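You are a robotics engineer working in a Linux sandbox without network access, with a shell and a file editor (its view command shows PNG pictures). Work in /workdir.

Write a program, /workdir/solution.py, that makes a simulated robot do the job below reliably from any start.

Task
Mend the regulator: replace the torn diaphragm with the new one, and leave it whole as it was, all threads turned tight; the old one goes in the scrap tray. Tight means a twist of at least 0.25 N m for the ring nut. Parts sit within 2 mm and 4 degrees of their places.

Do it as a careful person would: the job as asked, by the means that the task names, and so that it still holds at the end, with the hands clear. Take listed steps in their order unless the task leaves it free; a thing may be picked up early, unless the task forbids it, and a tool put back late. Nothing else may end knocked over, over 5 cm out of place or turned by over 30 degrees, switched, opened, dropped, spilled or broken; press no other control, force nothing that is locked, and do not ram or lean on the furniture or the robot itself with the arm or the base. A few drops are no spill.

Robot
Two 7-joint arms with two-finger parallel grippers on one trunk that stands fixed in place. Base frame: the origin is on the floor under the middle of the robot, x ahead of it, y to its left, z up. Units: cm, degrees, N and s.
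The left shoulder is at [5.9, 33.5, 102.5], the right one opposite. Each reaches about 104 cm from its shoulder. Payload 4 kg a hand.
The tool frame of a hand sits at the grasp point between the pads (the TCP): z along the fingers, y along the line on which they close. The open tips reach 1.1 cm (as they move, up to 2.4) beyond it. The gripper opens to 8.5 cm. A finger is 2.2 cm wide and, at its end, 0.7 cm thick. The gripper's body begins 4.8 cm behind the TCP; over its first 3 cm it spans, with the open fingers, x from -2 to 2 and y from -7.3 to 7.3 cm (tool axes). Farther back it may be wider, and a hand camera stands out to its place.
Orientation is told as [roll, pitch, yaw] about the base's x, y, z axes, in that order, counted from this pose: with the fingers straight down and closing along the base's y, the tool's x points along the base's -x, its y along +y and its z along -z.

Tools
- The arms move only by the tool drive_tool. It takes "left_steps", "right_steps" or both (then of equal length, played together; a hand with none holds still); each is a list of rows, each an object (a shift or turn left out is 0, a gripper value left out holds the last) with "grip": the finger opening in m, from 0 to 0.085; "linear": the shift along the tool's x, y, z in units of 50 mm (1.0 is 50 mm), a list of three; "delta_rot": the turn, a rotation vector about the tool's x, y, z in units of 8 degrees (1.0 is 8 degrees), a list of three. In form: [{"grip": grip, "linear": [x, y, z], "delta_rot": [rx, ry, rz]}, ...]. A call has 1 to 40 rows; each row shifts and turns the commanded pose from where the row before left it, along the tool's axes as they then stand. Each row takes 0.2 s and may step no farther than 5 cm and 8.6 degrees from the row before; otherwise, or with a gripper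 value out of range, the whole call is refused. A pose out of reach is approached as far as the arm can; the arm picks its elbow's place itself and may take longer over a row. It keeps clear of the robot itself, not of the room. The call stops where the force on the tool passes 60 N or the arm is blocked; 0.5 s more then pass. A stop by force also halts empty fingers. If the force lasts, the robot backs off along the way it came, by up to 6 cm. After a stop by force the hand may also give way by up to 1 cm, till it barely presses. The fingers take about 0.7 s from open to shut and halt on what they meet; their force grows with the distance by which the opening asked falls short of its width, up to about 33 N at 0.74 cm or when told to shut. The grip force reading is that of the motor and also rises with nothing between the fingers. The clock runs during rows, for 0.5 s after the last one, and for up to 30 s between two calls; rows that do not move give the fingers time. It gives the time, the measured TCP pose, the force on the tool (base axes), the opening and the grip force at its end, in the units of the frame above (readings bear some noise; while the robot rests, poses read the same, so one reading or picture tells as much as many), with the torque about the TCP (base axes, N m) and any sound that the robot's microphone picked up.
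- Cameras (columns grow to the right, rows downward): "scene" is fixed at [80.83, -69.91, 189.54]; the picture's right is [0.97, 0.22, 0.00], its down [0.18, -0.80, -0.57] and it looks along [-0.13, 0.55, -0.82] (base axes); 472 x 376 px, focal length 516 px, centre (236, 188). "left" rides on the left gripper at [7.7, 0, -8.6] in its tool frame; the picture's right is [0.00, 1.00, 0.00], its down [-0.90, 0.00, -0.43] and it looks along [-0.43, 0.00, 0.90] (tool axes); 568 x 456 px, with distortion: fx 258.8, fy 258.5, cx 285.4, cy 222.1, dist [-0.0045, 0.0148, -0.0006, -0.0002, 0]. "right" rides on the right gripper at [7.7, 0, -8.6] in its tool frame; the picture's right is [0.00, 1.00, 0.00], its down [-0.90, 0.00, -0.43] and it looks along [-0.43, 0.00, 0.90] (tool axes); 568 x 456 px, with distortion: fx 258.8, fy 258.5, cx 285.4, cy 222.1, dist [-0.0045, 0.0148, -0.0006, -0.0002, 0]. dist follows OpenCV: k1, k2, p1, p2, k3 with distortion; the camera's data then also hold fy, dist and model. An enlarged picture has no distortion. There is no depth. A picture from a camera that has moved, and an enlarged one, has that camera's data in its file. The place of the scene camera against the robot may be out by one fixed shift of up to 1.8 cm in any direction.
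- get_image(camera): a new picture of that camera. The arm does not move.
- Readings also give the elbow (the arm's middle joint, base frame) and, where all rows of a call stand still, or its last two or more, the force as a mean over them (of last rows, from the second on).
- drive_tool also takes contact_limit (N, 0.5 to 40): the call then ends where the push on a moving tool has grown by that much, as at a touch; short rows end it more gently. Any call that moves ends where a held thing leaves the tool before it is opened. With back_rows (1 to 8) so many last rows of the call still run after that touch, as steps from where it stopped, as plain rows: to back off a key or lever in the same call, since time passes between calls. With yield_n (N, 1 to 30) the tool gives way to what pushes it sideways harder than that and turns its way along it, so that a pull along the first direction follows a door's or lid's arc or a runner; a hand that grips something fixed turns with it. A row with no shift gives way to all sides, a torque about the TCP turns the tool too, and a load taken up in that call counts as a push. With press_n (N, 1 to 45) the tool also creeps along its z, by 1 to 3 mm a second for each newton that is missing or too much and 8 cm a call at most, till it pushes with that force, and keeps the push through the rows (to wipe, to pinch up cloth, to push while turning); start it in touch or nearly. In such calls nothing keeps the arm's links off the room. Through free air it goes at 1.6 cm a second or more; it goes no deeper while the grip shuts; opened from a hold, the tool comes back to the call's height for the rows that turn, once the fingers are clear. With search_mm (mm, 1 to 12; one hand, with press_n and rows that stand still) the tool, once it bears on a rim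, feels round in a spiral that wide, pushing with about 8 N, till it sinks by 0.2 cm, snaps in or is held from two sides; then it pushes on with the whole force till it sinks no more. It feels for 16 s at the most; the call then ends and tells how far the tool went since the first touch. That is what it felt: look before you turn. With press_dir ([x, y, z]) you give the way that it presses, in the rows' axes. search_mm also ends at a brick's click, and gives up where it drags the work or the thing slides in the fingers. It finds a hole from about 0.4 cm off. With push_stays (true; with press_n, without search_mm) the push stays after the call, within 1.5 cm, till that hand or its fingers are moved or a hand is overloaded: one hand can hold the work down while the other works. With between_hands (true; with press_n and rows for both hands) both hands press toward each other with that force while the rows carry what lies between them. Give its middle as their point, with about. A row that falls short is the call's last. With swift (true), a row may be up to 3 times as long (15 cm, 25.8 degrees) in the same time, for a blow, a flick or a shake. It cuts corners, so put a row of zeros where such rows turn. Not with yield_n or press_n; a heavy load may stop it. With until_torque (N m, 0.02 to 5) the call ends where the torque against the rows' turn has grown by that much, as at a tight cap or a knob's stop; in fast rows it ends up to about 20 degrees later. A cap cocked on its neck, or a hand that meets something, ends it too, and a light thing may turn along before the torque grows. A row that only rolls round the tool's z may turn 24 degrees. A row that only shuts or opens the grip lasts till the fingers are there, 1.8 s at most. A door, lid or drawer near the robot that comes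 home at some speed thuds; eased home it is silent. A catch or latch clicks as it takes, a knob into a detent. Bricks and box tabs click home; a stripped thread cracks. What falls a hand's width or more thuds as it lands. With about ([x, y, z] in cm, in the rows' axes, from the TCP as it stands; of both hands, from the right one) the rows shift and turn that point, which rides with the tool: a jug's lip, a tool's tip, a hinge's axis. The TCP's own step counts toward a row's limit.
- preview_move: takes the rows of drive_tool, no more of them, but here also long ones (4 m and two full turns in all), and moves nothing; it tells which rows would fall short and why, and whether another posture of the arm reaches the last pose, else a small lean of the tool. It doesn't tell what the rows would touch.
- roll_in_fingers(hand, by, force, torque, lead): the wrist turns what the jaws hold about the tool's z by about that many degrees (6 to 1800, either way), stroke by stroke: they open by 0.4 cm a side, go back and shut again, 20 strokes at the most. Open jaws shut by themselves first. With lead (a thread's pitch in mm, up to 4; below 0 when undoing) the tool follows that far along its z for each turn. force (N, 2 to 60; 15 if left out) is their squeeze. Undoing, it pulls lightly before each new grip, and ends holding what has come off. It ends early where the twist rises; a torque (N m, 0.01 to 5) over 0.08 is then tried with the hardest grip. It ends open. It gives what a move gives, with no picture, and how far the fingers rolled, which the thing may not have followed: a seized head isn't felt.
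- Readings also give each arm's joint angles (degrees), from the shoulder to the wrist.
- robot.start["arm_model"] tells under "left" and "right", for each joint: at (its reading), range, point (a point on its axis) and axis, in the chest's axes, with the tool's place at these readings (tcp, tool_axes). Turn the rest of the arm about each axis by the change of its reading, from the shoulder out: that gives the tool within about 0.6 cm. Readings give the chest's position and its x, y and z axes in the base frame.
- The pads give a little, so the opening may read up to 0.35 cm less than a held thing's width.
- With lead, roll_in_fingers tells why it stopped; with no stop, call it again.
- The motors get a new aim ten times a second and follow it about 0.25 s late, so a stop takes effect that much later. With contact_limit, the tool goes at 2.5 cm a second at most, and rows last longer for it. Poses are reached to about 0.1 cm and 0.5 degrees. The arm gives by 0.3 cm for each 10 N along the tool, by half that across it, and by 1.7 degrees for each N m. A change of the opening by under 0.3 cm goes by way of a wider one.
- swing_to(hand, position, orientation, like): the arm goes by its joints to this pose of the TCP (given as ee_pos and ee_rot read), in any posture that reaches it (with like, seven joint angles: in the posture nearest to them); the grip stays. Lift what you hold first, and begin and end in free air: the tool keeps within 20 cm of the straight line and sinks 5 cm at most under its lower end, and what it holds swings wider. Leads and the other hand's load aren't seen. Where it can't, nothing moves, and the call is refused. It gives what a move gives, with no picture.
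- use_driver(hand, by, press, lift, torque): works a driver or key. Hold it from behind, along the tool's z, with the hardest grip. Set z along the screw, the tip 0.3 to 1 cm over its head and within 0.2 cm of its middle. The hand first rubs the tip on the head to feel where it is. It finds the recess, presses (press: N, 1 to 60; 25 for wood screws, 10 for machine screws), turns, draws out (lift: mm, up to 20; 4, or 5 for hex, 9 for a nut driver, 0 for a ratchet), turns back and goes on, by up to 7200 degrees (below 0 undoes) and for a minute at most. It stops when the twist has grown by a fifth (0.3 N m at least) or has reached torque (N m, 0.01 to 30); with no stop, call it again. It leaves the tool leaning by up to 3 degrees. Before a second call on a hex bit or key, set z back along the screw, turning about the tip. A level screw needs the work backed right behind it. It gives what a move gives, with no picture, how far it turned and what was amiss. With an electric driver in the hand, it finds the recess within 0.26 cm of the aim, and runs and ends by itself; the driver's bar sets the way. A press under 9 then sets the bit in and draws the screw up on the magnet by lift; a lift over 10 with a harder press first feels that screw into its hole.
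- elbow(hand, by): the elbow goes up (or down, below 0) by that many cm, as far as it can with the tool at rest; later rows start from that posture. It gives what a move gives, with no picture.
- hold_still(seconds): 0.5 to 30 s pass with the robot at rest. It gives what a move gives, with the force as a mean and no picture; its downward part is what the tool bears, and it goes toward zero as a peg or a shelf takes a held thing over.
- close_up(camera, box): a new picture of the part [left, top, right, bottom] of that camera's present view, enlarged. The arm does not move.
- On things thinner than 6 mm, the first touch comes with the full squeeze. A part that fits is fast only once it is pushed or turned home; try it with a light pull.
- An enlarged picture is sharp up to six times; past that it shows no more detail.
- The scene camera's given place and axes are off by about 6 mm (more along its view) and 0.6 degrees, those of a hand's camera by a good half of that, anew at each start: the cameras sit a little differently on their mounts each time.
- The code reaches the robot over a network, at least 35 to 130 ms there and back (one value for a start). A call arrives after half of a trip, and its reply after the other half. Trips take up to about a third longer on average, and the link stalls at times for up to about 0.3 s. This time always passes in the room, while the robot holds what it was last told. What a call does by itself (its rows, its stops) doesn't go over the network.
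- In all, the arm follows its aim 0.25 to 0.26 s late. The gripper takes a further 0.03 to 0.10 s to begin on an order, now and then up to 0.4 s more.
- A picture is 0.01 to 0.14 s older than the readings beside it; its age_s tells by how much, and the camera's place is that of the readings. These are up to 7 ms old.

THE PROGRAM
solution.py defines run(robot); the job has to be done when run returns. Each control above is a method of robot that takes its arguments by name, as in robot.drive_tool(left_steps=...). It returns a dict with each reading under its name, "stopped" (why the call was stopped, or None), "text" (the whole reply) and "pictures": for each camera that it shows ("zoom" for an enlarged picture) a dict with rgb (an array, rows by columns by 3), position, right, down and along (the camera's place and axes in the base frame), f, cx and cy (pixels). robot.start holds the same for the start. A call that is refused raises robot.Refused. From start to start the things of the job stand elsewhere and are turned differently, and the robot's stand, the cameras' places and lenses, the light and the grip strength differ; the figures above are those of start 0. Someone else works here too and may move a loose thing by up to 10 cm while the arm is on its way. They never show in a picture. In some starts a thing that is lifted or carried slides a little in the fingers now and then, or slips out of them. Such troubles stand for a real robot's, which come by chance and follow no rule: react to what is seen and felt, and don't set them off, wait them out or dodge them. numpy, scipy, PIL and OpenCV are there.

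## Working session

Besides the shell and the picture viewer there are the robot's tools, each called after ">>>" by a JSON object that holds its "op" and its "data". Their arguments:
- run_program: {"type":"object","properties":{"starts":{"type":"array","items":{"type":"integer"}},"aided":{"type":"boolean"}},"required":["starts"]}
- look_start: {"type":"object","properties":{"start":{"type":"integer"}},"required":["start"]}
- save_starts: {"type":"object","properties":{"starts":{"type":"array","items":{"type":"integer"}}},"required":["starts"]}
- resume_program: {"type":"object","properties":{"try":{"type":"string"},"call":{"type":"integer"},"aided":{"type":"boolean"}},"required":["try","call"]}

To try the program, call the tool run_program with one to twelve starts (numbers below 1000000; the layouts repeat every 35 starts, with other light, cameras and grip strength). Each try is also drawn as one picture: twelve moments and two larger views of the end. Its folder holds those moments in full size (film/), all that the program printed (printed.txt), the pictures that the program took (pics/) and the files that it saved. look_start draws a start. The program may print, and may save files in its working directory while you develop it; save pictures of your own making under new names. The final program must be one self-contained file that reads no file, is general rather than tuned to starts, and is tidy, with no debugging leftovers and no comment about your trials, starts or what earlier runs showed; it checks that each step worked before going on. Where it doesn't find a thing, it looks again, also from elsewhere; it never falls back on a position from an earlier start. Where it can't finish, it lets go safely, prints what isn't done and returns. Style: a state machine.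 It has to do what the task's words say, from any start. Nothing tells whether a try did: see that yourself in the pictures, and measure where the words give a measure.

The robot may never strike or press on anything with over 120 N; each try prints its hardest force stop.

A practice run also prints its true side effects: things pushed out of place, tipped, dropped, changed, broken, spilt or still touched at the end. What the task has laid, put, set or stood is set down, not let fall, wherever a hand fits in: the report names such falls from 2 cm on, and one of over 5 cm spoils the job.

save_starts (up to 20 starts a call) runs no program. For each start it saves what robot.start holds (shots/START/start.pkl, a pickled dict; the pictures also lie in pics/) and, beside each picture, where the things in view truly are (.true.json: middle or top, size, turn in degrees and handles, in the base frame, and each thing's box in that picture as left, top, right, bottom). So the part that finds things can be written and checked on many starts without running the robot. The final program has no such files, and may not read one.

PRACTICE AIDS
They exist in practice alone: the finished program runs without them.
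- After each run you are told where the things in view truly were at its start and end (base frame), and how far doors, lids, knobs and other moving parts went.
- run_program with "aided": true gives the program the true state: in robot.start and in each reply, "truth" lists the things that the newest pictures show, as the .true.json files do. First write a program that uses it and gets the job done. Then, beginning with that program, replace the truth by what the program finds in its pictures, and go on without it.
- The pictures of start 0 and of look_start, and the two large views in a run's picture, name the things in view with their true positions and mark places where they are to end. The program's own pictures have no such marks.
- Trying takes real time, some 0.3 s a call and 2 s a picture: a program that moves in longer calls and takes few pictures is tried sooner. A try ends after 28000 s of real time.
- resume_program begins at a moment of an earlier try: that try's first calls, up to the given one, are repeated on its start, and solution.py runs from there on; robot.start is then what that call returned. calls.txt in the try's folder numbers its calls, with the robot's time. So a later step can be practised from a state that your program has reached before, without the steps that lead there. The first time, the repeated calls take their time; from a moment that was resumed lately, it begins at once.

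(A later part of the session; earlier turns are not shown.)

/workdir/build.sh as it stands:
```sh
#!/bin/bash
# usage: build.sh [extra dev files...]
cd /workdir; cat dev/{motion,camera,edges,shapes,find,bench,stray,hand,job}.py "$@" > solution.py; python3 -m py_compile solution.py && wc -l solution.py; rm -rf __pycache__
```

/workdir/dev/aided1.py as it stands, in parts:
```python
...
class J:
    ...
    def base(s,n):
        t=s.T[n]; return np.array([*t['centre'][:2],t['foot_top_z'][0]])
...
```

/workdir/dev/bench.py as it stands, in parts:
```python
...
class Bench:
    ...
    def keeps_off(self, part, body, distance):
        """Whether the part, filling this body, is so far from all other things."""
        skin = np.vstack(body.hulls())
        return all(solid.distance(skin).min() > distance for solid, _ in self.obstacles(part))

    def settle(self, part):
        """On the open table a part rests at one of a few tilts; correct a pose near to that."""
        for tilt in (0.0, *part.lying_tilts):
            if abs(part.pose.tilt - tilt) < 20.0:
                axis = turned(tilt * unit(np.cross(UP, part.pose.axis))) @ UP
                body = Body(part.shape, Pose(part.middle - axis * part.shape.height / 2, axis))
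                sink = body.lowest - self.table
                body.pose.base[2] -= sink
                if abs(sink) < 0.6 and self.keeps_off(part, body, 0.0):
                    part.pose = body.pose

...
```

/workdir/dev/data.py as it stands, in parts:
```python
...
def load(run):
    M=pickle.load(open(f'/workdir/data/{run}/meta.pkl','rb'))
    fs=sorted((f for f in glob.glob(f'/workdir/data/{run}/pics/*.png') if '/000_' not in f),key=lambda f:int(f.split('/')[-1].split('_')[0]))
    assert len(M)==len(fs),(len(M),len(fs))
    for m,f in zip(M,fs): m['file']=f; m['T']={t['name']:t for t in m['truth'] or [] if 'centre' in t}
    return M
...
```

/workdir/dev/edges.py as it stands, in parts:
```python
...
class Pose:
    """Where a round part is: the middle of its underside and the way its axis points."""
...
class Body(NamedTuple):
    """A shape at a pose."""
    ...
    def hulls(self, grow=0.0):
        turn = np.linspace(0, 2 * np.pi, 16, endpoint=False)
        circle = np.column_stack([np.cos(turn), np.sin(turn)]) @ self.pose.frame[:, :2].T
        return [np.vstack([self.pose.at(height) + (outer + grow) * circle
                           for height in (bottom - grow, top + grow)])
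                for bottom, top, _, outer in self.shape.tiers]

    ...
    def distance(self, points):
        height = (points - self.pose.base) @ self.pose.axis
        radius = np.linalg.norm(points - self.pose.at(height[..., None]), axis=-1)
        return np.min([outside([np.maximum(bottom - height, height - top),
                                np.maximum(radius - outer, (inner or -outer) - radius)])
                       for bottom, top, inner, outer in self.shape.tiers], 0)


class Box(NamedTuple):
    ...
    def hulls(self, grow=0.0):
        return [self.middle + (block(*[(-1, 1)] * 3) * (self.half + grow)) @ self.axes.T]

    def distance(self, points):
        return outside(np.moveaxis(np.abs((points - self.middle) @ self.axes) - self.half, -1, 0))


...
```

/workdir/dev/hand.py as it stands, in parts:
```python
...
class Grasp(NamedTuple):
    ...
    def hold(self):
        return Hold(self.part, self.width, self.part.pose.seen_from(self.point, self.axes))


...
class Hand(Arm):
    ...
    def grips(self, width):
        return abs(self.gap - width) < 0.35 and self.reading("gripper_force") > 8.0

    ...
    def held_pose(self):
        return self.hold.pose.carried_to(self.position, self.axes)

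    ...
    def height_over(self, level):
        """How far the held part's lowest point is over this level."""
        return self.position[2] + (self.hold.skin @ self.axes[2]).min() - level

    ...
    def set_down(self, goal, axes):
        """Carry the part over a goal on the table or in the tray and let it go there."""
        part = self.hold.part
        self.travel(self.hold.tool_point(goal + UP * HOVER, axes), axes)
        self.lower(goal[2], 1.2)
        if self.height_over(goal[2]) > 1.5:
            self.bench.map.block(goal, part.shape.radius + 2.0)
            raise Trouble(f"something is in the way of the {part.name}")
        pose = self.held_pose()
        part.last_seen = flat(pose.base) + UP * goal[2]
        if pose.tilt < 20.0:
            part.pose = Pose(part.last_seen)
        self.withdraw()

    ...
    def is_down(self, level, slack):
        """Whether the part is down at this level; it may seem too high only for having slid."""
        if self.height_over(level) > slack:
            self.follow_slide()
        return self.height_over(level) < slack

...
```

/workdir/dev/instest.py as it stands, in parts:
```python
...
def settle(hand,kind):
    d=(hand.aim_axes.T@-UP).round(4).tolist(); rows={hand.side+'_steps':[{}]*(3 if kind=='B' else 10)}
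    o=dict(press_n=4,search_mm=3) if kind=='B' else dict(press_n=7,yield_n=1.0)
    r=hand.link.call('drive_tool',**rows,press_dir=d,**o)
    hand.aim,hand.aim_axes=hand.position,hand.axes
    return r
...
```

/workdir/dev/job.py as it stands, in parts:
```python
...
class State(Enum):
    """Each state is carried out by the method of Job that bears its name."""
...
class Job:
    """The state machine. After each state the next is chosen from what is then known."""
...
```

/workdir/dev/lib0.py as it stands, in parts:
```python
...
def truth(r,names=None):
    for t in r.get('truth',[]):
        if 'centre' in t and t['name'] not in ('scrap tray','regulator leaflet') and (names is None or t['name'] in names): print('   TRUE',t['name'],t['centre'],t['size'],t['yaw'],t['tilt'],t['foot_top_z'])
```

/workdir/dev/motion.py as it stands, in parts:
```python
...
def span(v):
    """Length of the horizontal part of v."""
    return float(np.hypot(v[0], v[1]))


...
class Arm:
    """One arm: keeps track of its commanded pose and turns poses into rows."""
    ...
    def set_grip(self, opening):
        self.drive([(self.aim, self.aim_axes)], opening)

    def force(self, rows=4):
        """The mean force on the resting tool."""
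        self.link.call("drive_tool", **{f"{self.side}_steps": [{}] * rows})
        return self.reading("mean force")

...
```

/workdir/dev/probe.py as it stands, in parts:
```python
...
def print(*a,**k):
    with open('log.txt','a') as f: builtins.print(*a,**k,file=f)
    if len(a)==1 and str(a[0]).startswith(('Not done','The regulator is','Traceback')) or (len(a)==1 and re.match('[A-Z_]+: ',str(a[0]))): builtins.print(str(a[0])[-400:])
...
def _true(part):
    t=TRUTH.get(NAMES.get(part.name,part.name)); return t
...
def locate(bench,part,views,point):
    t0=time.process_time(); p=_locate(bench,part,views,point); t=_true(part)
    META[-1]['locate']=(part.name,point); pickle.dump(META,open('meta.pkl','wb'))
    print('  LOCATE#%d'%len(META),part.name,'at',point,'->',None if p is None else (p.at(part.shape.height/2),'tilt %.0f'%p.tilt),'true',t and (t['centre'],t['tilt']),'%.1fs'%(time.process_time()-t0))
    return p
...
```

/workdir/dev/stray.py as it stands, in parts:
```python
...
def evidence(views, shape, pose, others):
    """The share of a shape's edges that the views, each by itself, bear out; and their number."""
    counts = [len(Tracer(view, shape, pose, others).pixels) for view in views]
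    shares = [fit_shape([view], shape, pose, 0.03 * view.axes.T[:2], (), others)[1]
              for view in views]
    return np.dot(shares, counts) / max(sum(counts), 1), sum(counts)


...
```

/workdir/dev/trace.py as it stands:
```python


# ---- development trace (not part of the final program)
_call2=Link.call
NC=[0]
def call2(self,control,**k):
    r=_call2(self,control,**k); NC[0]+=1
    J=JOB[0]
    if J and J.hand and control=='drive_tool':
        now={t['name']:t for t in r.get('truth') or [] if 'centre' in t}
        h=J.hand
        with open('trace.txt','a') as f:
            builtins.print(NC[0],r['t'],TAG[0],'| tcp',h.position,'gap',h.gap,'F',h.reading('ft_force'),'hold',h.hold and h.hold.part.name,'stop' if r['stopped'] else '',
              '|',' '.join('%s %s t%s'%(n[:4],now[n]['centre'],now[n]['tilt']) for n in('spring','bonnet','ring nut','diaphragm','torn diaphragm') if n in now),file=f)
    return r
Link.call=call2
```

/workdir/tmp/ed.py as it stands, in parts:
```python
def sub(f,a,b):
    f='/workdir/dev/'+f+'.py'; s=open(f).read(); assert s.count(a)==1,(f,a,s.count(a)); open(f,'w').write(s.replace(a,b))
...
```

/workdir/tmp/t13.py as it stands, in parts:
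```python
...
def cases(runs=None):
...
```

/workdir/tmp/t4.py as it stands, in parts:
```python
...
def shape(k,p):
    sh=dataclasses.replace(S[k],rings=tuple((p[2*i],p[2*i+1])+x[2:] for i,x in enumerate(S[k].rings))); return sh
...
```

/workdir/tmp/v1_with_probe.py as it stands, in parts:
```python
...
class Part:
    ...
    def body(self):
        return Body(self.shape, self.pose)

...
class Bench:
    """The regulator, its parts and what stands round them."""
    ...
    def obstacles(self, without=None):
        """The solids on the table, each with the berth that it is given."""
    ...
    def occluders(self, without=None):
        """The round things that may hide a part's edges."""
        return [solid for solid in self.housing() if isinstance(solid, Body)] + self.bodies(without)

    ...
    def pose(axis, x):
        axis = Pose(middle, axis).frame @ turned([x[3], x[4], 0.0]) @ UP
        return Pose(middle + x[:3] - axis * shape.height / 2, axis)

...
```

```bash
cd /workdir && cat dev/stray.py
```

```text
# ---------------------------------------------------------------- parts that have gone astray

def part_mask(view, colour, scale, unknown):
    """The pixels that may show a part. Coils show by texture, dull rubber by its shade too."""
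    def disc(size):
        return cv2.getStructuringElement(cv2.MORPH_ELLIPSE, (int(size * scale) | 1,) * 2)

    def blur(image, size):
        return cv2.GaussianBlur(image, (0, 0), size * scale + 0.3)
    light, thinnest = np.log(view.rgb.mean(2) + 20.0), 1.0
    if colour in view.colours:
        mask, thinnest = view.colours[colour] & ~view.colours["shade"], 0.25
    elif colour == "coiled":
        coil = max(0.11, 1.6 / scale)
        mask = blur(np.abs(blur(light, 0.03) - blur(light, coil)), coil) > 0.035
    else:
        light = blur(light, 0.02)
        ground = cv2.morphologyEx(light, cv2.MORPH_CLOSE, np.ones(disc(5.5).shape))
        mask = (np.hypot(*np.gradient(light)) * scale > 0.8) | (light < ground - 0.3)
    if colour not in view.colours:
        fringe = cv2.dilate(view.hidden.astype(np.uint8), np.ones((9, 9))) > 0
        unknown = unknown | fringe | view.colours["red"] | view.colours["blue"]
    mask = cv2.morphologyEx((mask & ~unknown).astype(np.uint8), cv2.MORPH_CLOSE, disc(0.35))
    for contour in cv2.findContours(mask, cv2.RETR_CCOMP, cv2.CHAIN_APPROX_NONE)[0]:
        if cv2.contourArea(contour) < 16.0 * scale ** 2:
            cv2.drawContours(mask, [contour], -1, 1, -1)
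    return cv2.morphologyEx(mask, cv2.MORPH_OPEN, disc(thinnest)) > 0


def patch_near(view, colour, unknown, point):
    """The convex outline, filled, of the patch of a colour that is large and near the point."""
    scale = view.scale(point)
    mask, gap = part_mask(view, colour, scale, unknown), 3.0 if colour in view.colours else 0.5
    joined = cv2.dilate(mask.astype(np.uint8), np.ones((int(gap * scale) | 1,) * 2))
    count, labels, _, centres = cv2.connectedComponentsWithStats(joined)
    if count < 2:
        return None
    off = np.linalg.norm(centres[1:] - view.project(point), axis=1) / scale
    label = 1 + np.argmax(np.bincount(labels[mask], minlength=count)[1:] / (4.0 + off ** 2))
    outline = cv2.convexHull(np.argwhere(mask & (labels == label))[:, ::-1].astype(np.int32))
    return cv2.fillConvexPoly(np.zeros(mask.shape, np.uint8), outline, 1) > 0


def poses_by_outline(bench, part, views, point):
    """Poses at which a part's outline covers what shows near the point, each with its overlap."""
    overlaps, across, pulls = [], np.zeros((3, 3)), np.zeros(3)
    for view in views:
        unknown = bench.explained(view, part, point)
        patch = patch_near(view, part.colour, unknown, point)
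        if patch is not None:
            overlaps.append(Overlap(view, patch, unknown, point, 12.0))
            ray = view.ray(np.argwhere(patch).mean(0)[::-1])
            across += np.eye(3) - np.outer(ray, ray)
            pulls += view.position - ray * (ray @ view.position)
    if len(overlaps) < 2:
        return []
    middle = np.linalg.solve(across + 1e-3 * np.eye(3), pulls + 1e-3 * point)
    shape = Shape(part.shape.tiers[:1], ()) if part.colour == "orange" else part.shape

    def cover(pose):
        corners = np.vstack(Body(shape, pose).hulls(0.06))
        return np.mean([overlap([corners]) for overlap in overlaps])

    def free(axis, x):
        frame = Pose(middle, axis).frame @ turned([x[3], x[4], 0.0])
        return centred(shape, middle + x[:3], frame @ UP)

    def resting(axis, x):
        pose = free(turned(UP * x[2]) @ axis, [x[0], x[1], 0.0, 0.0, 0.0])
        pose.base[2] += bench.level_under(middle) - Body(part.shape, pose).lowest
        return pose

    def best(pose, tilts, steps, count):
        axes = [turned(tilt * towards(turn)) @ UP
                for tilt in tilts for turn in range(0, 360 if tilt % 180 else 1, 45)]
        for axis in sorted(axes, key=lambda axis: -cover(pose(axis, np.zeros(5))))[:count]:
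            x, fit = climb(lambda x, axis=axis: cover(pose(axis, x)), steps)
            yield pose(axis, x), fit
    found = list(best(free, (0, 40, 90, 135, 180), [0.4, 0.4, 0.6, 12.0, 12.0], 3))
    found += [(pose, fit + 0.05 * bench.keeps_off(part, Body(part.shape, pose), -0.2))
              for tilts, count in (([0], 1), (part.lying_tilts, 4))
              for pose, fit in best(resting, tilts, [0.4, 0.4, 15.0], count)]
    return sorted(found, key=lambda item: -item[1])


def poses_by_edges(shape, views, middle):
    """Poses near a point, upright or cocked, the one at which a shape's edges fit best first."""
    moves = block(*[np.arange(-2.0, 2.0, 0.12)] * 3)
    grids = []
    for view in views:
        step = 0.12 * view.scale(middle)
        cells = np.rint((view.project(middle + moves) - view.project(middle)) / step)
        cells, index = np.unique(cells, axis=0, return_inverse=True)
        grids.append((step * cells, step, index.ravel()))
    found = []
    for tilt, count in ((0, 1), (15, 6), (30, 10), (45, 14)):
        for turn in np.linspace(0.0, 360.0, count, endpoint=False):
            pose = centred(shape, middle, turned(tilt * towards(turn)) @ UP)
            tracers = [Tracer(view, shape, pose, ()) for view in views]
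            fits = sum(tracer.fits(shifts, step)[index]
                       for tracer, (shifts, step, index) in zip(tracers, grids))
            found.append((fits.max() / (1 + sum(len(tracer.pixels) for tracer in tracers)),
                          Pose(pose.base + moves[fits.argmax()], pose.axis)))
    return [pose for _, pose in sorted(found, key=lambda item: -item[0])]


def centred(shape, middle, axis):
    return Pose(middle - axis * shape.height / 2, axis)


def upended(pose, height):
    return Pose(pose.at(height), -pose.axis)


def plainness(views, pose):
    """How much the nut's top looks like a plain face (over 0) or like its hollow underside."""
    top = pose.at(NUT.height)
    spokes = np.array([pose.frame @ towards(turn) for turn in range(0, 360, 6)])
    face = top + np.linspace(1.85, 2.6, 6)[:, None, None] * spokes
    return sum(0.1 - np.median(np.ptp(view.lookup(view.tones[..., 0], view.project(face)), axis=0))
               for view in views if unit(view.position - top) @ pose.axis > 0.12)


def seat_is_empty(bench, views):
    """Whether the brass ring at the bottom of the regulator's neck shows from above."""
    view = min(views, key=lambda view: span(view.position - bench.foot))
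    seat = bench.foot + UP * (SEAT_HEIGHT + 0.1)
    ring = [seat + 0.39 * towards(turn) for turn in range(0, 360, 15)]
    return np.mean(view.lookup(view.colours["brass"], view.project(ring))) > 0.4


def evidence(views, shape, pose, others):
    """The share of a shape's edges that the views, each by itself, bear out; and their number."""
    counts = [len(Tracer(view, shape, pose, others).pixels) for view in views]
    shares = [fit_shape([view], shape, pose, 0.03 * view.axes.T[:2], (), others)[1]
              for view in views]
    return np.dot(shares, counts) / max(sum(counts), 1), sum(counts)


def locate(bench, part, views, point):
    """The pose of a part that lies any way up near the point, or None if it is not there."""
    shape, others, home = part.shape, bench.occluders(part), bench.fitted_pose(part)

    def borne_out(seeds, play, least=0.46):
        for seed in seeds:
            pose, agreement = fit_shape(views, shape, seed, play * np.eye(3),
                                        7.0 * seed.frame.T[:2], others)
            if agreement > 0.33:
                share, count = evidence(views, shape, pose, others)
                if share > least:
                    yield pose, 1.0 + (share - 0.25) * count

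    outlines = [item for item in poses_by_outline(bench, part, views, point) if item[1] > 0.3]
    seeds = []
    if part is not bench.spring:
        thickness = shape.tiers[0][1] if part is bench.new else shape.height
        for found, _ in outlines[:6]:
            for pose in (found, upended(found, thickness)):
                if all(angle(pose.axis, other.axis) > 10.0 for other in seeds):
                    seeds.append(pose)
    found = list(borne_out(seeds, 0.25))
    if span(point - bench.foot) < 1.0 and not (part is bench.old and seat_is_empty(bench, views)):
        found += borne_out([home], 0.1)
        if not found:
            perched = poses_by_edges(shape, views, home.at(shape.height / 2 + 1.2))
            found += borne_out(perched[:4], 0.2, least=0.5)
    found += [(pose, fit) for pose, fit in outlines if fit > 0.7]
    for pose, _ in sorted(found, key=lambda item: -item[1]):
        if Body(shape, pose).lowest > bench.table - 0.5:
            other = upended(pose, shape.height)
            if part is bench.nut and abs(pose.tilt - 90.0) < 30.0:  # its edges look alike
                return other if plainness(views, other) > plainness(views, pose) else pose
            return other if part is bench.spring and pose.tilt > 90.0 else pose
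    return None
```

```bash
cd /workdir && cat tmp/t52.py; cat tmp/ed.py; grep -n "class Box" -A32 dev/shapes.py; grep -n "class Body" -A48 dev/shapes.py; cat dev/tumble.py; cat tmp/mkplan.py; nproc
```

```text
# all locate cases with a given gate; argv: gate, share k of 2
__name__='x'; exec(open('/workdir/tmp/t13.py').read())

_o=poses_by_outline; TOP=[0]
def poses_by_outline(*a):
    o=_o(*a); TOP[0]=o[0][1] if o else 0; return o
for n,(r,i,b,part,point,V,t) in enumerate(cases([d for d in sorted(os.listdir('/workdir/data')) if os.path.exists(f'/workdir/data/{d}/meta.pkl')][int(sys.argv[2])::2])):

    p=locate(b,part,V,point)
    c=p and np.mean([np.vstack(Body(part.shape,p).hulls()).min(0),np.vstack(Body(part.shape,p).hulls()).max(0)],0)
    print(r,i,part.name.replace(' ','_'),'None None' if p is None else '%s %.0f'%('%.2f'%np.linalg.norm(c-t['centre']) if t else 'nan',p.tilt),t and t['tilt'],t and '%.1f'%span(point-t['centre']),'%.2f'%TOP[0],flush=True)
def sub(f,a,b):
    f='/workdir/dev/'+f+'.py'; s=open(f).read(); assert s.count(a)==1,(f,a,s.count(a)); open(f,'w').write(s.replace(a,b))
def between(f,a,b,new):
    f='/workdir/dev/'+f+'.py'; s=open(f).read(); i=s.index(a); j=s.index(b,i) if b else len(s); open(f,'w').write(s[:i]+new+s[j:])


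# ---- development only: tumbles parts on purpose, to practise the recovery
_next3=Job.next_step
TODO=[]; KEEP={}
def sabotage(self,part,kind,x):
    b=self.bench; spots=self.spots(part); print('  SABOTAGE',part.name,kind,x)
    tilts=[x,-x] if kind in('tilt','over') else [0]
    keep=part.topples,part.grips; part.topples=180
    if kind=='wall':
        pts=b.map.points.reshape(-1,3); d=(b.board if x[0]=='board' else b.tray).distance(pts+UP*1.5)
        spots=sorted(pts[(abs(d-x[1])<.1)&b.map.holds(pts)&(np.linalg.norm(pts-b.foot,axis=1)>9)],key=lambda p:span(p-b.foot))[:30]
        part.grips=tuple(part.grips[i] for i in x[2]); tilts=[part.lying_tilts[0],-part.lying_tilts[0]]
    try:
        if not self.hand.hold: self.fetch(part,spots,tilts)
        goal,axes=self.placing(spots,tilts+([np.sign(x)*60] if kind=='tilt' else []))
    finally: part.topples,part.grips=keep
    h=self.hand
    if kind in('wall','over'):
        h.set_down(goal,axes); part.pose=None; return
    if kind=='tilt': goal=goal+UP*(1.0 if part is not b.nut else 0.3)
    if kind=='fall': goal=goal+UP*x
    if kind=='off': goal=flat(b.foot)+UP*(b.top()+.8)+x*unit(flat(goal-b.foot)); axes=h.aim_axes
    h.travel(h.hold.tool_point(goal,axes),axes); h.set_grip(h.hold.width+1.5); h.force(8); h.check_hold()
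def next_step3(self):
    s=_next3(self); b=self.bench
    if b.map is None:
        TODO[:]=PLANS[min(PLANS,key=lambda k:np.linalg.norm(np.subtract(STARTS[k],self.link.now['left_ee_pos'])))]
        return s
    part=s[1] or (b.old if s[0] is State.SCRAP else None)
    if s[0] is State.SEARCH:
        for p in list(KEEP):
            if KEEP[p][1]: p.grips=KEEP.pop(p)[0]
        t=_true(part)
        if t and t['centre'][2]<60: return State.DONE,None
    if s[0] in(State.LAY_ASIDE,State.SCRAP) and not self.hand.hold and part in KEEP: KEEP[part][1]=True
    if TODO and TODO[0][1] in('wall','over','grips') and s[0] is State.LAY_ASIDE and not self.hand.hold and part.name==TODO[0][0] and part.pose.tilt>45:
        name,kind,x=TODO.pop(0)
        if kind=='grips':
            KEEP[part]=[part.grips,True]; part.grips=tuple(part.grips[i] for i in x); print('  SABOTAGE grips',x); return s
        try: sabotage(self,part,kind,x)
        except Trouble as e: print('  (sabotage) '+str(e))
        return self.next_step()
    calm=all(p.pose and (p in b.stack or b.stands_free(p) or p is b.old and b.over_tray(p.middle)) or (self.hand.hold and self.hand.hold.part is p and abs(self.hand.hold.lean_for(0))<30) for p in b.parts) and not b.in_doubt*len(b.stack)
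    if s[0] in(State.UNSCREW,State.LAY_ASIDE,State.SCRAP,State.FIT) and calm:
        for p in list(KEEP): p.grips=KEEP.pop(p)[0]
        while TODO and TODO[0][1] in('wall','over','grips'): print('  (skipped)',TODO.pop(0))
        if not TODO and STOP: return State.DONE,None
        if TODO:
            name,kind,x=TODO[0]; p=[q for q in b.parts if q.name==name][0]
            if kind=='off': ok=p is part
            else: ok=not self.hand.hold and (p not in b.stack or p is part)
            if ok:
                TODO.pop(0)
                try: sabotage(self,p,kind,x)
                except Trouble as e: print('  (sabotage) '+str(e))
                return self.next_step()
    return s
Job.next_step=next_step3
MOST_VISITS=20
_take=Hand.take
def take(self,g):
    print('    take',self.side,g.part.name,'w %.1f lean0 %.0f tool lean %.0f'%(g.width,g.hold.lean_for(0),angle(g.axes[:,2],-UP))); _take(self,g); print('    gap %.2f'%self.gap)
Hand.take=take
import pickle,sys
def mk(plans,stop=True):
    st={k:pickle.load(open(f'/workdir/shots/{k}/start.pkl','rb'))['left_ee_pos'] for k in plans}
    open('/workdir/tmp/plan.py','w').write(f'\nPLANS={plans!r}\nSTARTS={ {k:[float(x) for x in v] for k,v in st.items()}!r}\nSTOP={stop}\n')
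2
```

```bash
cd /workdir && grep -n "class Box" -A30 dev/*.py | cut -d- -f3- ; grep -n "class Body" -A45 dev/*.py | cut -d- -f3-; cat tmp/t13.py; ls shots | tr '\n' ' '; ls tmp/*.txt tmp/*.out 2>/dev/null | tail
```

```text
dev/edges.py:121:class Box(NamedTuple):
    """A box: its middle, its axes and half its sizes."""
    middle: np.ndarray
    axes: np.ndarray
    half: np.ndarray

    def hulls(self, grow=0.0):
        return [self.middle + (block(*[(-1, 1)] * 3) * (self.half + grow)) @ self.axes.T]

    def distance(self, points):
        return outside(np.moveaxis(np.abs((points - self.middle) @ self.axes) - self.half, -1, 0))


def outside(excess):
    """The distance from a solid, given how far points lie beyond each of its bounds."""
    return np.linalg.norm(np.maximum(excess, 0.0), axis=0) + np.minimum(np.max(excess, 0), 0.0)


def standing_box(foot, yaw, half_length, half_width, height):
    half = np.array([half_length, half_width, height / 2])
    return Box(foot + UP * height / 2, turned(UP * yaw), half)


def edge_strength(change, cues):
    """How much a change of tones along the outward normal looks like the edge that is sought."""
    return np.where(cues.any(-1), -np.sum(cues * change, -1), np.linalg.norm(change, axis=-1))


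class Tracer:
    """Follows the visible edges of a shape in one view."""

dev/edges.py:97:class Body(NamedTuple):
    """A shape at a pose."""
    shape: Shape
    pose: Pose

    def hulls(self, grow=0.0):
        turn = np.linspace(0, 2 * np.pi, 16, endpoint=False)
        circle = np.column_stack([np.cos(turn), np.sin(turn)]) @ self.pose.frame[:, :2].T
        return [np.vstack([self.pose.at(height) + (outer + grow) * circle
                           for height in (bottom - grow, top + grow)])
                for bottom, top, _, outer in self.shape.tiers]

    @property
    def lowest(self):
        return np.vstack(self.hulls())[:, 2].min()

    def distance(self, points):
        height = (points - self.pose.base) @ self.pose.axis
        radius = np.linalg.norm(points - self.pose.at(height[..., None]), axis=-1)
        return np.min([outside([np.maximum(bottom - height, height - top),
                                np.maximum(radius - outer, (inner or -outer) - radius)])
                       for bottom, top, inner, outer in self.shape.tiers], 0)


class Box(NamedTuple):
    """A box: its middle, its axes and half its sizes."""
    middle: np.ndarray
    axes: np.ndarray
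    half: np.ndarray

    def hulls(self, grow=0.0):
        return [self.middle + (block(*[(-1, 1)] * 3) * (self.half + grow)) @ self.axes.T]

    def distance(self, points):
        return outside(np.moveaxis(np.abs((points - self.middle) @ self.axes) - self.half, -1, 0))


def outside(excess):
    """The distance from a solid, given how far points lie beyond each of its bounds."""
    return np.linalg.norm(np.maximum(excess, 0.0), axis=0) + np.minimum(np.max(excess, 0), 0.0)


def standing_box(foot, yaw, half_length, half_width, height):
    half = np.array([half_length, half_width, height / 2])
    return Box(foot + UP * height / 2, turned(UP * yaw), half)

exec(open('/workdir/dev/off.py').read()); ims=[]; import os
NM={'new diaphragm':'diaphragm'}
def cases(runs=None):
    for r in runs or sorted(os.listdir('/workdir/data')):
        if int(r[:3])<25: continue
        M=load(r)
        for i,m in enumerate(M):
            if 'locate' in m:
                name,point=m['locate']; b=bench_of(m); part=[p for p in b.parts if p.name==name][0]
                T={}
                for k in M[i-2:i+1]: T.update(k['T'])
                yield r,i+1,b,part,point,[view(k,m['mount']) for k in M[i-2:i+1]],T.get(NM.get(name,name))
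if __name__=='__main__':
  show=os.environ.get('SHOW','').split()
  for r,i,b,part,point,V,t in cases(sys.argv[1:]):
    if os.environ.get('PART') and os.environ['PART'] not in part.name: continue
    t0=time.time(); p=locate(b,part,V,point)
    c=p and np.mean([np.vstack(Body(part.shape,p).hulls()).min(0),np.vstack(Body(part.shape,p).hulls()).max(0)],0)
    print(r,i,part.name,None if p is None else '%s tilt %.0f'%(c,p.tilt),'| true',t and (t['centre'],t['tilt']),'%.1fs'%(time.time()-t0),[tuple(map(float,d)) for d in globals().get('DBG',[])]); globals().get('DBG',[]).clear()
    if f'{r[:3]}_{r.split("start")[1]}:{i}' in show or show==['all']: ims+=[cv2.resize(draw(v,[(part.shape,p)] if p else [],text=f'{r} {i}'),None,fx=.72,fy=.72,interpolation=cv2.INTER_AREA) for v in V]
  if ims: sheet(ims,3)
0 1 10 11 12 13 14 15 16 17 18 19 2 2041 3 4 46 5 6 7 8 81 9 tmp/g1.txt
tmp/h.txt
tmp/h0.txt
tmp/h1.txt
tmp/o_new.txt
tmp/o_old.txt
tmp/t13.out
tmp/t13b.out
tmp/t44_after.txt
tmp/t44_before.txt
```

```bash
cd /workdir && export OMP_NUM_THREADS=1 && cat dev/off.py | head -30 && cat > tmp/t60.py <<'E'
# locate on all saved cases; keep the poses
__name__='x'; exec(open('/workdir/tmp/t13.py').read())
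import pickle
out={}
for n,(r,i,b,part,point,V,t) in enumerate(cases([d for d in sorted(os.listdir('/workdir/data')) if os.path.exists(f'/workdir/data/{d}/meta.pkl')][int(sys.argv[1])::2])):
    p=locate(b,part,V,point)
    out[r,i]=p and (p.base,p.axis)
    pickle.dump(out,open('/workdir/tmp/%s%s.pkl'%(sys.argv[2],sys.argv[1]),'wb'))
E
(python3 tmp/t60.py 0 posesB & python3 tmp/t60.py 1 posesB; wait) 2>&1 | tail
```

```text
# offline planner harness
MORE=['find','bench','stray','hand','job']; exec(open('/workdir/dev/tv.py').read())
import time
class Fake:
    Refused=RuntimeError
    def __init__(s,n): s.start=pickle.load(open(f'/workdir/shots/{n}/start.pkl','rb'))
def job_of(run):
    M=load(run); V,b=survey_views(M); b.map=TableMap(V,b.foot)
    J=Job(Fake(int(run.split('start')[1]))); J.bench=b
    for h in J.hands: h.bench=b
    J.hand=J.nearest_hand(b.foot); return J
def spots_for(J,part):
    main=J.nearest_hand(J.bench.foot)
    return J.bench.free_spots(part, lambda points: main.spare_reach(points + UP * 14.0, tool_axes(0.0)) > 0)
def vjob(J,part):
    "plan + virtual execution"
    spots=spots_for(J,part); hand,g=J.plan(part,spots,part.release_tilts); hold=g.hold
    J.hand=hand; hand.hold=hold; hand.aim,hand.aim_axes=g.point,g.axes; J.bench.lift_out(part)
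    goal,axes=J.drop(spots,part.release_tilts); hand.hold=None
    p=hold.pose.carried_to(hold.tool_point(goal,axes),axes)
    return hand,g,goal,axes,p
def plot(J,extra=()):
    b=J.bench; tm=b.map; im=np.dstack([(tm.to_edge>0)*120,np.clip(tm.bare_radius*15,0,140),(tm.bare_radius>0)*90]).astype(np.uint8)
    im[b.board.distance(tm.points)<0]//=2; im=cv2.resize(im[::-1,::-1],None,fx=3,fy=3,interpolation=0)
    px=lambda p:tuple(np.rint((271-(p-b.foot)[:2]*6)[::-1]).astype(int))
    for p,c in zip(b.parts,[(0,100,255),(255,255,255),(255,255,0),(0,255,255),(0,0,0)]):
        if p.pose: cv2.circle(im,px(p.pose.base),int(6*p.shape.radius),c,2)
    e=b.exposure()
    for t in range(0,360,5): cv2.circle(im,px(b.foot+towards(t)*40*e[t]),1,(0,0,255),-1)
    return im
Still running in the background as job /tmp/bash_jobs.1000/63543f68ef9a (pid 2960).
```

```bash
cd /workdir && export OMP_NUM_THREADS=1 && cat > tmp/t61.py <<'E'
__name__='x'; exec(open('/workdir/tmp/t13.py').read())
import pickle
P={}
for k in '01': P.update(pickle.load(open(f'/workdir/tmp/posesB{k}.pkl','rb')))
_k=Bench.keeps_off
def k2(self,part,body,distance):
    skin=np.vstack(body.hulls()); skin[:,2]=skin[:,2].clip(self.table+0.3)
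    return all(solid.distance(skin).min() > distance for solid, _ in self.obstacles(part))
for n,(r,i,b,part,point,V,t) in enumerate(cases([d for d in sorted(os.listdir('/workdir/data')) if os.path.exists(f'/workdir/data/{d}/meta.pkl')][int(sys.argv[1])::2])):
    p=P.get((r,i))
    if p is None or not t: continue
    p=Pose(*p); res=[]
    for k in(_k,k2):
        Bench.keeps_off=k; part.pose=p; b.settle(part); res.append(part.pose)
    ev=lambda q: evidence(V,part.shape,q,b.occluders(part))[0]
    print(r,i,part.name.replace(' ','_'),t['tilt'],'%.2f'%(t['foot_top_z'][0]-b.table),'%.1f'%p.tilt,'%.2f'%(Body(part.shape,p).lowest-b.table),'%.2f'%ev(p),*['%d %.0f %.2f'%(q is not p,q.tilt,ev(q)) for q in res],flush=True)
E
(python3 tmp/t61.py 0 > tmp/s0.txt & python3 tmp/t61.py 1 > tmp/s1.txt; wait) 2>&1 | tail; cat tmp/s0.txt tmp/s1.txt | sort > tmp/s.txt; wc -l tmp/s.txt
echo "run i part true_tilt true_low | meas_tilt meas_low ev | old: settled tilt ev | new: settled tilt ev"
echo "--- old != new"; awk '$9!=$12' tmp/s.txt
echo "--- settled, changes tilt by >3"; awk '$12==1 && ($6-$13>3 || $13-$6>3)' tmp/s.txt
echo "--- settled, evidence drops >0.15"; awk '$12==1 && $8-$14>0.15' tmp/s.txt | wc -l
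```

```text
366 tmp/s.txt
run i part true_tilt true_low | meas_tilt meas_low ev | old: settled tilt ev | new: settled tilt ev
--- old != new
--- settled, changes tilt by >3
035_start12 28 new_diaphragm 0 -0.02 3.8 -0.21 0.71 1 0 0.90 1 0 0.90
045_start82 28 new_diaphragm 0 -0.01 4.1 -0.33 0.66 1 0 0.89 1 0 0.89
047_start124 45 spring 0 -0.03 7.3 -0.35 0.55 1 0 0.37 1 0 0.37
053_start3077 45 spring 0 -0.10 6.8 -0.39 0.37 1 0 0.71 1 0 0.71
056_start0 57 ring_nut 0 -0.07 3.4 -0.39 0.78 1 0 0.84 1 0 0.84
056_start9 36 ring_nut 180 -0.05 176.2 -0.14 0.59 1 180 0.74 1 180 0.74
058_start11 39 ring_nut 99 -1.17 97.7 0.13 0.52 1 90 0.28 1 90 0.28
059_start5 36 ring_nut 180 0.02 176.9 -0.09 0.54 1 180 0.58 1 180 0.58
065_start14500 54 ring_nut 8 -0.09 8.8 0.08 0.80 1 0 0.56 1 0 0.56
065_start14500 60 ring_nut 8 -0.09 9.0 0.08 0.79 1 0 0.51 1 0 0.51
065_start14500 66 ring_nut 8 -0.09 8.7 0.11 0.79 1 0 0.50 1 0 0.50
065_start14500 78 ring_nut 8 -0.09 9.4 0.14 0.77 1 0 0.58 1 0 0.58
065_start14500 84 ring_nut 0 0.01 3.6 0.04 0.74 1 0 0.77 1 0 0.77
--- settled, evidence drops >0.15
8
```

```bash
cd /workdir && cat > tmp/e.py <<'E'
from ed import *
sub('bench',"""        skin = np.vstack(body.hulls())
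        return all(""","""        skin = np.vstack(body.hulls())
        skin[:, 2] = skin[:, 2].clip(self.table + 0.3)
        return all(""")
sub('bench',"if abs(part.pose.tilt - tilt) < 20.0:","if np.radians(abs(part.pose.tilt - tilt)) * part.shape.radius < 0.26:")
sub('hand',"if self.height_over(goal[2]) > 1.5:","if not self.is_down(goal[2], 1.5):")
E
cd tmp && python3 e.py && cd .. && cat > dev/slip.py <<'E'


# ---- development only: lets parts go at random points of a carry, to practise the recovery
import random
RNG=[None]; LEFT=[4]; DROPPED=Counter()
_drive5=Arm.drive
def drive5(self,st,grip=None,**k):
    if RNG[0] is None: RNG[0]=random.Random(str(self.link.robot.start['left_ee_pos'])+str(self.link.robot.start['left_ft_force']))
    r=RNG[0]
    if ('truth' in self.link.robot.start and self.hold and not k and grip is None and len(st)>=3 and LEFT[0] and DROPPED[TAG[0]]<1
            and r.random()<min(0.045*len(st),0.45)):
        LEFT[0]-=1; DROPPED[TAG[0]]+=1; n=r.randint(1,len(st))
        _drive5(self,st[:n]); p=self.held_pose()
        builtins.print('  (let go: %s, %.1f from the axis, %.1f up)'%(TAG[0],span(p.base-self.bench.foot),p.base[2]-self.bench.table))
        print('  SABOTAGE',TAG[0])
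        self.set_grip(self.hold.width+0.7); self.force(4); self.set_grip(0.0)
        return _drive5(self,st[n:]) if self.grips(self.hold.width) and st[n:] else not st[n:]
    return _drive5(self,st,grip,**k)
Arm.drive=drive5
_next5=Job.next_step
def next_step5(self):
    s=_next5(self)
    if s[0] is State.SEARCH and self.failed[-1:]==[s]:
        t=_true(s[1]); print('  true',t)
    return s
Job.next_step=next_step5
E
./build.sh dev/probe.py dev/trace.py dev/slip.py
```

```text
2393 solution.py
```

>>> {"op": "run_program", "data": {"starts": [30001,30012,30023,30034,30045,30056], "aided": true}}

```text
start 30001: the program ran to its end; ended at 987 s after 561 calls; force stops 0; side effects: none; picture: runs/066_start30001/film.png
truly, at the start (base frame, cm): diaphragm middle [67.0, -15.9, 75.1], turned -137.0 degrees; bonnet middle [64.3, 4.9, 82.3], turned -45.0 degrees; ring nut middle [64.3, 4.9, 80.2], turned -45.0 degrees; scrap tray top [84.7, -8.9, 74.4], turned -98.0 degrees
truly, at the end (base frame, cm): bonnet middle [64.3, 5.0, 82.3], turned -46.0 degrees; ring nut middle [64.3, 4.9, 80.2], turned -21.0 degrees; torn diaphragm middle [85.0, -9.0, 75.5], turned -44.0 degrees; scrap tray top [84.8, -8.9, 74.4], turned -98.0 degrees
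truly, parts that move: brown kit box inner wall turns from 90 (shut) to 0 (open) degrees: 0 at the start, 0 to 0 on the way, 0 at the end; brown kit box wall top turns from 90 (shut) to 0 (open) degrees: -0 at the start, -0 to -0 on the way, -0 at the end; brown kit box left front ear turns from 90 (shut) to 0 (open) degrees: -0 at the start, -0 to -0 on the way, -0 at the end; brown kit box front wall turns from 90 (shut) to 0 (open) degrees: -0 at the start, -0 to -0 on the way, -0 at the end
  (let go: LAY_ASIDE bonnet, 2.9 from the axis, 11.4 up)
LAY_ASIDE: the bonnet is not in the fingers
  (let go: LAY_ASIDE spring, 2.7 from the axis, 9.2 up)
LAY_ASIDE: the spring is not in the fingers
LAY_ASIDE: the spring is not in the fingers
  (let go: SCRAP , 0.0 from the axis, 7.3 up)
SCRAP: the torn diaphragm is not in the fingers
  (let go: FIT spring, 5.4 from the axis, 6.6 up)
FIT: the spring is not in the fingers
The regulator is mended.

start 30012: the program ran to its end; ended at 677 s after 391 calls; force stops 0; side effects: none; picture: runs/066_start30012/film.png
truly, at the start (base frame, cm): diaphragm middle [75.7, -23.0, 75.1], turned -90.0 degrees; bonnet middle [64.3, 4.9, 82.3], turned -45.0 degrees; ring nut middle [64.3, 4.9, 80.2], turned -45.0 degrees; scrap tray top [83.1, -13.9, 74.4], turned -69.0 degrees
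truly, at the end (base frame, cm): bonnet middle [64.3, 4.9, 82.3], turned -45.0 degrees; ring nut middle [64.3, 4.9, 80.2], turned -33.0 degrees; torn diaphragm middle [83.0, -13.8, 75.5], turned -48.0 degrees; scrap tray top [83.2, -13.8, 74.4], turned -69.0 degrees
truly, parts that move: brown kit box inner wall turns from 90 (shut) to 0 (open) degrees: 0 at the start, 0 to 0 on the way, 0 at the end; brown kit box right front ear turns from 90 (shut) to 0 (open) degrees: -0 at the start, -0 to -0 on the way, -0 at the end; brown kit box wall top turns from 90 (shut) to 0 (open) degrees: -0 at the start, -0 to -0 on the way, -0 at the end; brown kit box front wall turns from 90 (shut) to 0 (open) degrees: -0 at the start, -0 to -0 on the way, -0 at the end; brown kit box left front ear turns from 90 (shut) to 0 (open) degrees: -0 at the start, -0 to -0 on the way, -0 at the end
  (let go: LAY_ASIDE ring nut, 0.0 from the axis, 12.6 up)
LAY_ASIDE: the ring nut is not in the fingers
LAY_ASIDE: the bonnet is not in the fingers
  (let go: SCRAP , 0.1 from the axis, 7.5 up)
SCRAP: the torn diaphragm is not in the fingers
  (let go: FIT ring nut, 10.9 from the axis, 2.3 up)
FIT: the ring nut is not in the fingers
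The regulator is mended.

start 30023: the program ran to its end; ended at 701 s after 426 calls; force stops 0; side effects: none; picture: runs/066_start30023/film.png
truly, at the start (base frame, cm): diaphragm middle [72.2, -12.4, 75.1], turned 133.0 degrees; bonnet middle [64.3, 5.0, 82.3], turned -45.0 degrees; ring nut middle [64.3, 5.0, 80.2], turned -45.0 degrees; scrap tray top [87.4, -19.9, 74.4], turned -20.0 degrees
truly, at the end (base frame, cm): bonnet middle [64.4, 5.0, 82.3], turned -45.0 degrees; ring nut middle [64.3, 5.0, 80.2], turned -5.0 degrees; torn diaphragm middle [87.6, -19.9, 75.5], turned -45.0 degrees; scrap tray top [87.5, -19.9, 74.4], turned -20.0 degrees
truly, parts that move: brown kit box inner wall turns from 90 (shut) to 0 (open) degrees: 0 at the start, 0 to 0 on the way, 0 at the end; brown kit box wall top turns from 90 (shut) to 0 (open) degrees: -0 at the start, -0 to -0 on the way, -0 at the end; brown kit box front wall turns from 90 (shut) to 0 (open) degrees: -0 at the start, -0 to -0 on the way, -0 at the end
  (let go: LAY_ASIDE ring nut, 0.6 from the axis, 12.6 up)
LAY_ASIDE: the ring nut is not in the fingers
  (let go: LAY_ASIDE spring, 0.1 from the axis, 8.1 up)
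LAY_ASIDE: the spring is not in the fingers
  (let go: FIT new diaphragm, 1.5 from the axis, 8.4 up)
FIT: the new diaphragm is not in the fingers
  (let go: FIT ring nut, 9.2 from the axis, 0.8 up)
The regulator is mended.

start 30034: the program ran to its end; ended at 1934 s after 1195 calls; force stops 0; side effects: none; picture: runs/066_start30034/film.png
truly, at the start (base frame, cm): diaphragm middle [66.2, -6.8, 75.1], turned 107.0 degrees; bonnet middle [64.3, 5.0, 82.3], turned -45.0 degrees; ring nut middle [64.3, 5.0, 80.2], turned -45.0 degrees; scrap tray top [74.7, -15.2, 74.4], turned -42.0 degrees
truly, at the end (base frame, cm): diaphragm middle [64.3, 4.9, 80.7], turned 106.0 degrees; spring middle [87.3, 31.6, 75.0], turned 109.0 degrees; bonnet middle [69.3, 26.8, 76.4], turned -177.0 degrees; ring nut middle [63.2, 19.9, 74.8], turned -6.0 degrees; torn diaphragm middle [74.8, -15.4, 75.5], turned -44.0 degrees; scrap tray top [74.7, -15.2, 74.4], turned -42.0 degrees
truly, parts that move: brown kit box inner wall turns from 90 (shut) to 0 (open) degrees: 0 at the start, 0 to 0 on the way, 0 at the end; brown kit box wall top turns from 90 (shut) to 0 (open) degrees: -0 at the start, -0 to -0 on the way, -0 at the end; brown kit box right front ear turns from 90 (shut) to 0 (open) degrees: -0 at the start, -0 to -0 on the way, -0 at the end; brown kit box front wall turns from 90 (shut) to 0 (open) degrees: -0 at the start, -0 to -0 on the way, -0 at the end; brown kit box left front ear turns from 90 (shut) to 0 (open) degrees: -0 at the start, -0 to -0 on the way, -0 at the end; brown kit box right side turns from 90 (shut) to 0 (open) degrees: 0 at the start, 0 to 0 on the way, 0 at the end
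  (let go: LAY_ASIDE spring, 0.6 from the axis, 9.8 up)
LAY_ASIDE: the spring is not in the fingers
LAY_ASIDE: the fingers met something on the way to the spring
LAY_ASIDE: the fingers met something on the way to the spring
LAY_ASIDE: the fingers met something on the way to the spring
LAY_ASIDE: the fingers met something on the way to the spring
LAY_ASIDE: the fingers met something on the way to the spring
  (let go: FIT spring, 13.5 from the axis, 11.9 up)
FIT: the spring is not in the fingers
LAY_ASIDE: the spring is not in the fingers
SEARCH: the spring is nowhere to be seen
  (let go: UNCOVER , 9.0 from the axis, 4.2 up)
UNCOVER: the bonnet is not in the fingers
SEARCH: the spring is nowhere to be seen
SEARCH: the spring is nowhere to be seen
SEARCH: the spring is nowhere to be seen
SEARCH: the spring is nowhere to be seen
Not done: the spring is not in its place; the bonnet is not in its place; the ring nut is not in its place; the ring nut is not tightened

start 30045: the program ran to its end; ended at 741 s after 446 calls; force stops 0; side effects: none; picture: runs/066_start30045/film.png
truly, at the start (base frame, cm): diaphragm middle [67.1, 33.1, 75.1], turned 69.0 degrees; bonnet middle [52.0, 44.0, 82.3], turned 0.0 degrees; ring nut middle [52.0, 44.0, 80.2], turned 0.0 degrees; scrap tray top [66.5, 46.6, 74.4], turned 137.0 degrees; scrap tray middle [66.5, 46.6, 75.2], turned 137.0 degrees; regulator leaflet middle [75.3, 72.4, 87.3], turned 7.0 degrees
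truly, at the end (base frame, cm): diaphragm middle [52.0, 44.0, 80.7], turned 76.0 degrees; spring middle [52.0, 44.0, 81.8], turned -91.0 degrees; bonnet middle [51.7, 65.6, 75.8], turned -79.0 degrees; ring nut middle [55.1, 53.0, 74.8], turned 39.0 degrees; torn diaphragm middle [66.5, 46.6, 75.5], turned 0.0 degrees; scrap tray top [66.5, 46.6, 74.4], turned 137.0 degrees
truly, parts that move: brown kit box inner wall turns from 90 (shut) to 0 (open) degrees: 0 at the start, 0 to 0 on the way, 0 at the end; brown kit box right front ear turns from 90 (shut) to 0 (open) degrees: -0 at the start, -0 to -0 on the way, -0 at the end; brown kit box front wall turns from 90 (shut) to 0 (open) degrees: -0 at the start, -0 to -0 on the way, -0 at the end; brown kit box wall top turns from 90 (shut) to 0 (open) degrees: -0 at the start, -0 to -0 on the way, -0 at the end
  (let go: LAY_ASIDE bonnet, 6.5 from the axis, 7.0 up)
LAY_ASIDE: the bonnet is not in the fingers
  (let go: SCRAP , 0.2 from the axis, 6.4 up)
SCRAP: the torn diaphragm is not in the fingers
  (let go: FIT new diaphragm, 13.2 from the axis, 3.0 up)
FIT: the new diaphragm is not in the fingers
  (let go: FIT bonnet, 1.3 from the axis, 11.6 up)
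FIT: the bonnet is not in the fingers
SEARCH: the bonnet is nowhere to be seen
SEARCH: the bonnet is nowhere to be seen
SEARCH: the bonnet is nowhere to be seen
Not done: the bonnet is not in its place; the ring nut is not in its place; the ring nut is not tightened

start 30056: the program ran to its end; ended at 910 s after 536 calls; force stops 0; side effects: none; picture: runs/066_start30056/film.png
truly, at the start (base frame, cm): diaphragm middle [65.6, -14.1, 75.1], turned 31.0 degrees; bonnet middle [64.3, 5.0, 82.3], turned -45.0 degrees; ring nut middle [64.3, 5.0, 80.2], turned -45.0 degrees; scrap tray top [87.9, -23.8, 74.4], turned -20.0 degrees
truly, at the end (base frame, cm): bonnet middle [64.4, 5.0, 82.3], turned -45.0 degrees; ring nut middle [64.3, 5.0, 80.2], turned -62.0 degrees; torn diaphragm middle [88.1, -23.8, 75.5], turned -60.0 degrees; scrap tray top [87.9, -23.8, 74.4], turned -20.0 degrees
truly, parts that move: brown kit box inner wall turns from 90 (shut) to 0 (open) degrees: 0 at the start, 0 to 0 on the way, 0 at the end; brown kit box wall top turns from 90 (shut) to 0 (open) degrees: -0 at the start, -0 to -0 on the way, -0 at the end; brown kit box front wall turns from 90 (shut) to 0 (open) degrees: -0 at the start, -0 to -0 on the way, -0 at the end
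  (let go: LAY_ASIDE ring nut, 7.6 from the axis, 8.1 up)
LAY_ASIDE: the ring nut is not in the fingers
  (let go: LAY_ASIDE bonnet, 7.9 from the axis, 3.8 up)
LAY_ASIDE: the bonnet is not in the fingers
  (let go: LAY_ASIDE spring, 2.7 from the axis, 9.3 up)
LAY_ASIDE: the spring is not in the fingers
  (let go: FIT new diaphragm, 6.6 from the axis, 6.7 up)
FIT: the new diaphragm is not in the fingers
LAY_ASIDE: the new diaphragm is not in the fingers
The regulator is mended.
```

```bash
cd /workdir && cp tmp/final_b.py solution.py; ./keep.sh 066
```

```text
3.5G
/dev/vda        252G  9.0G   73G  12% /
```

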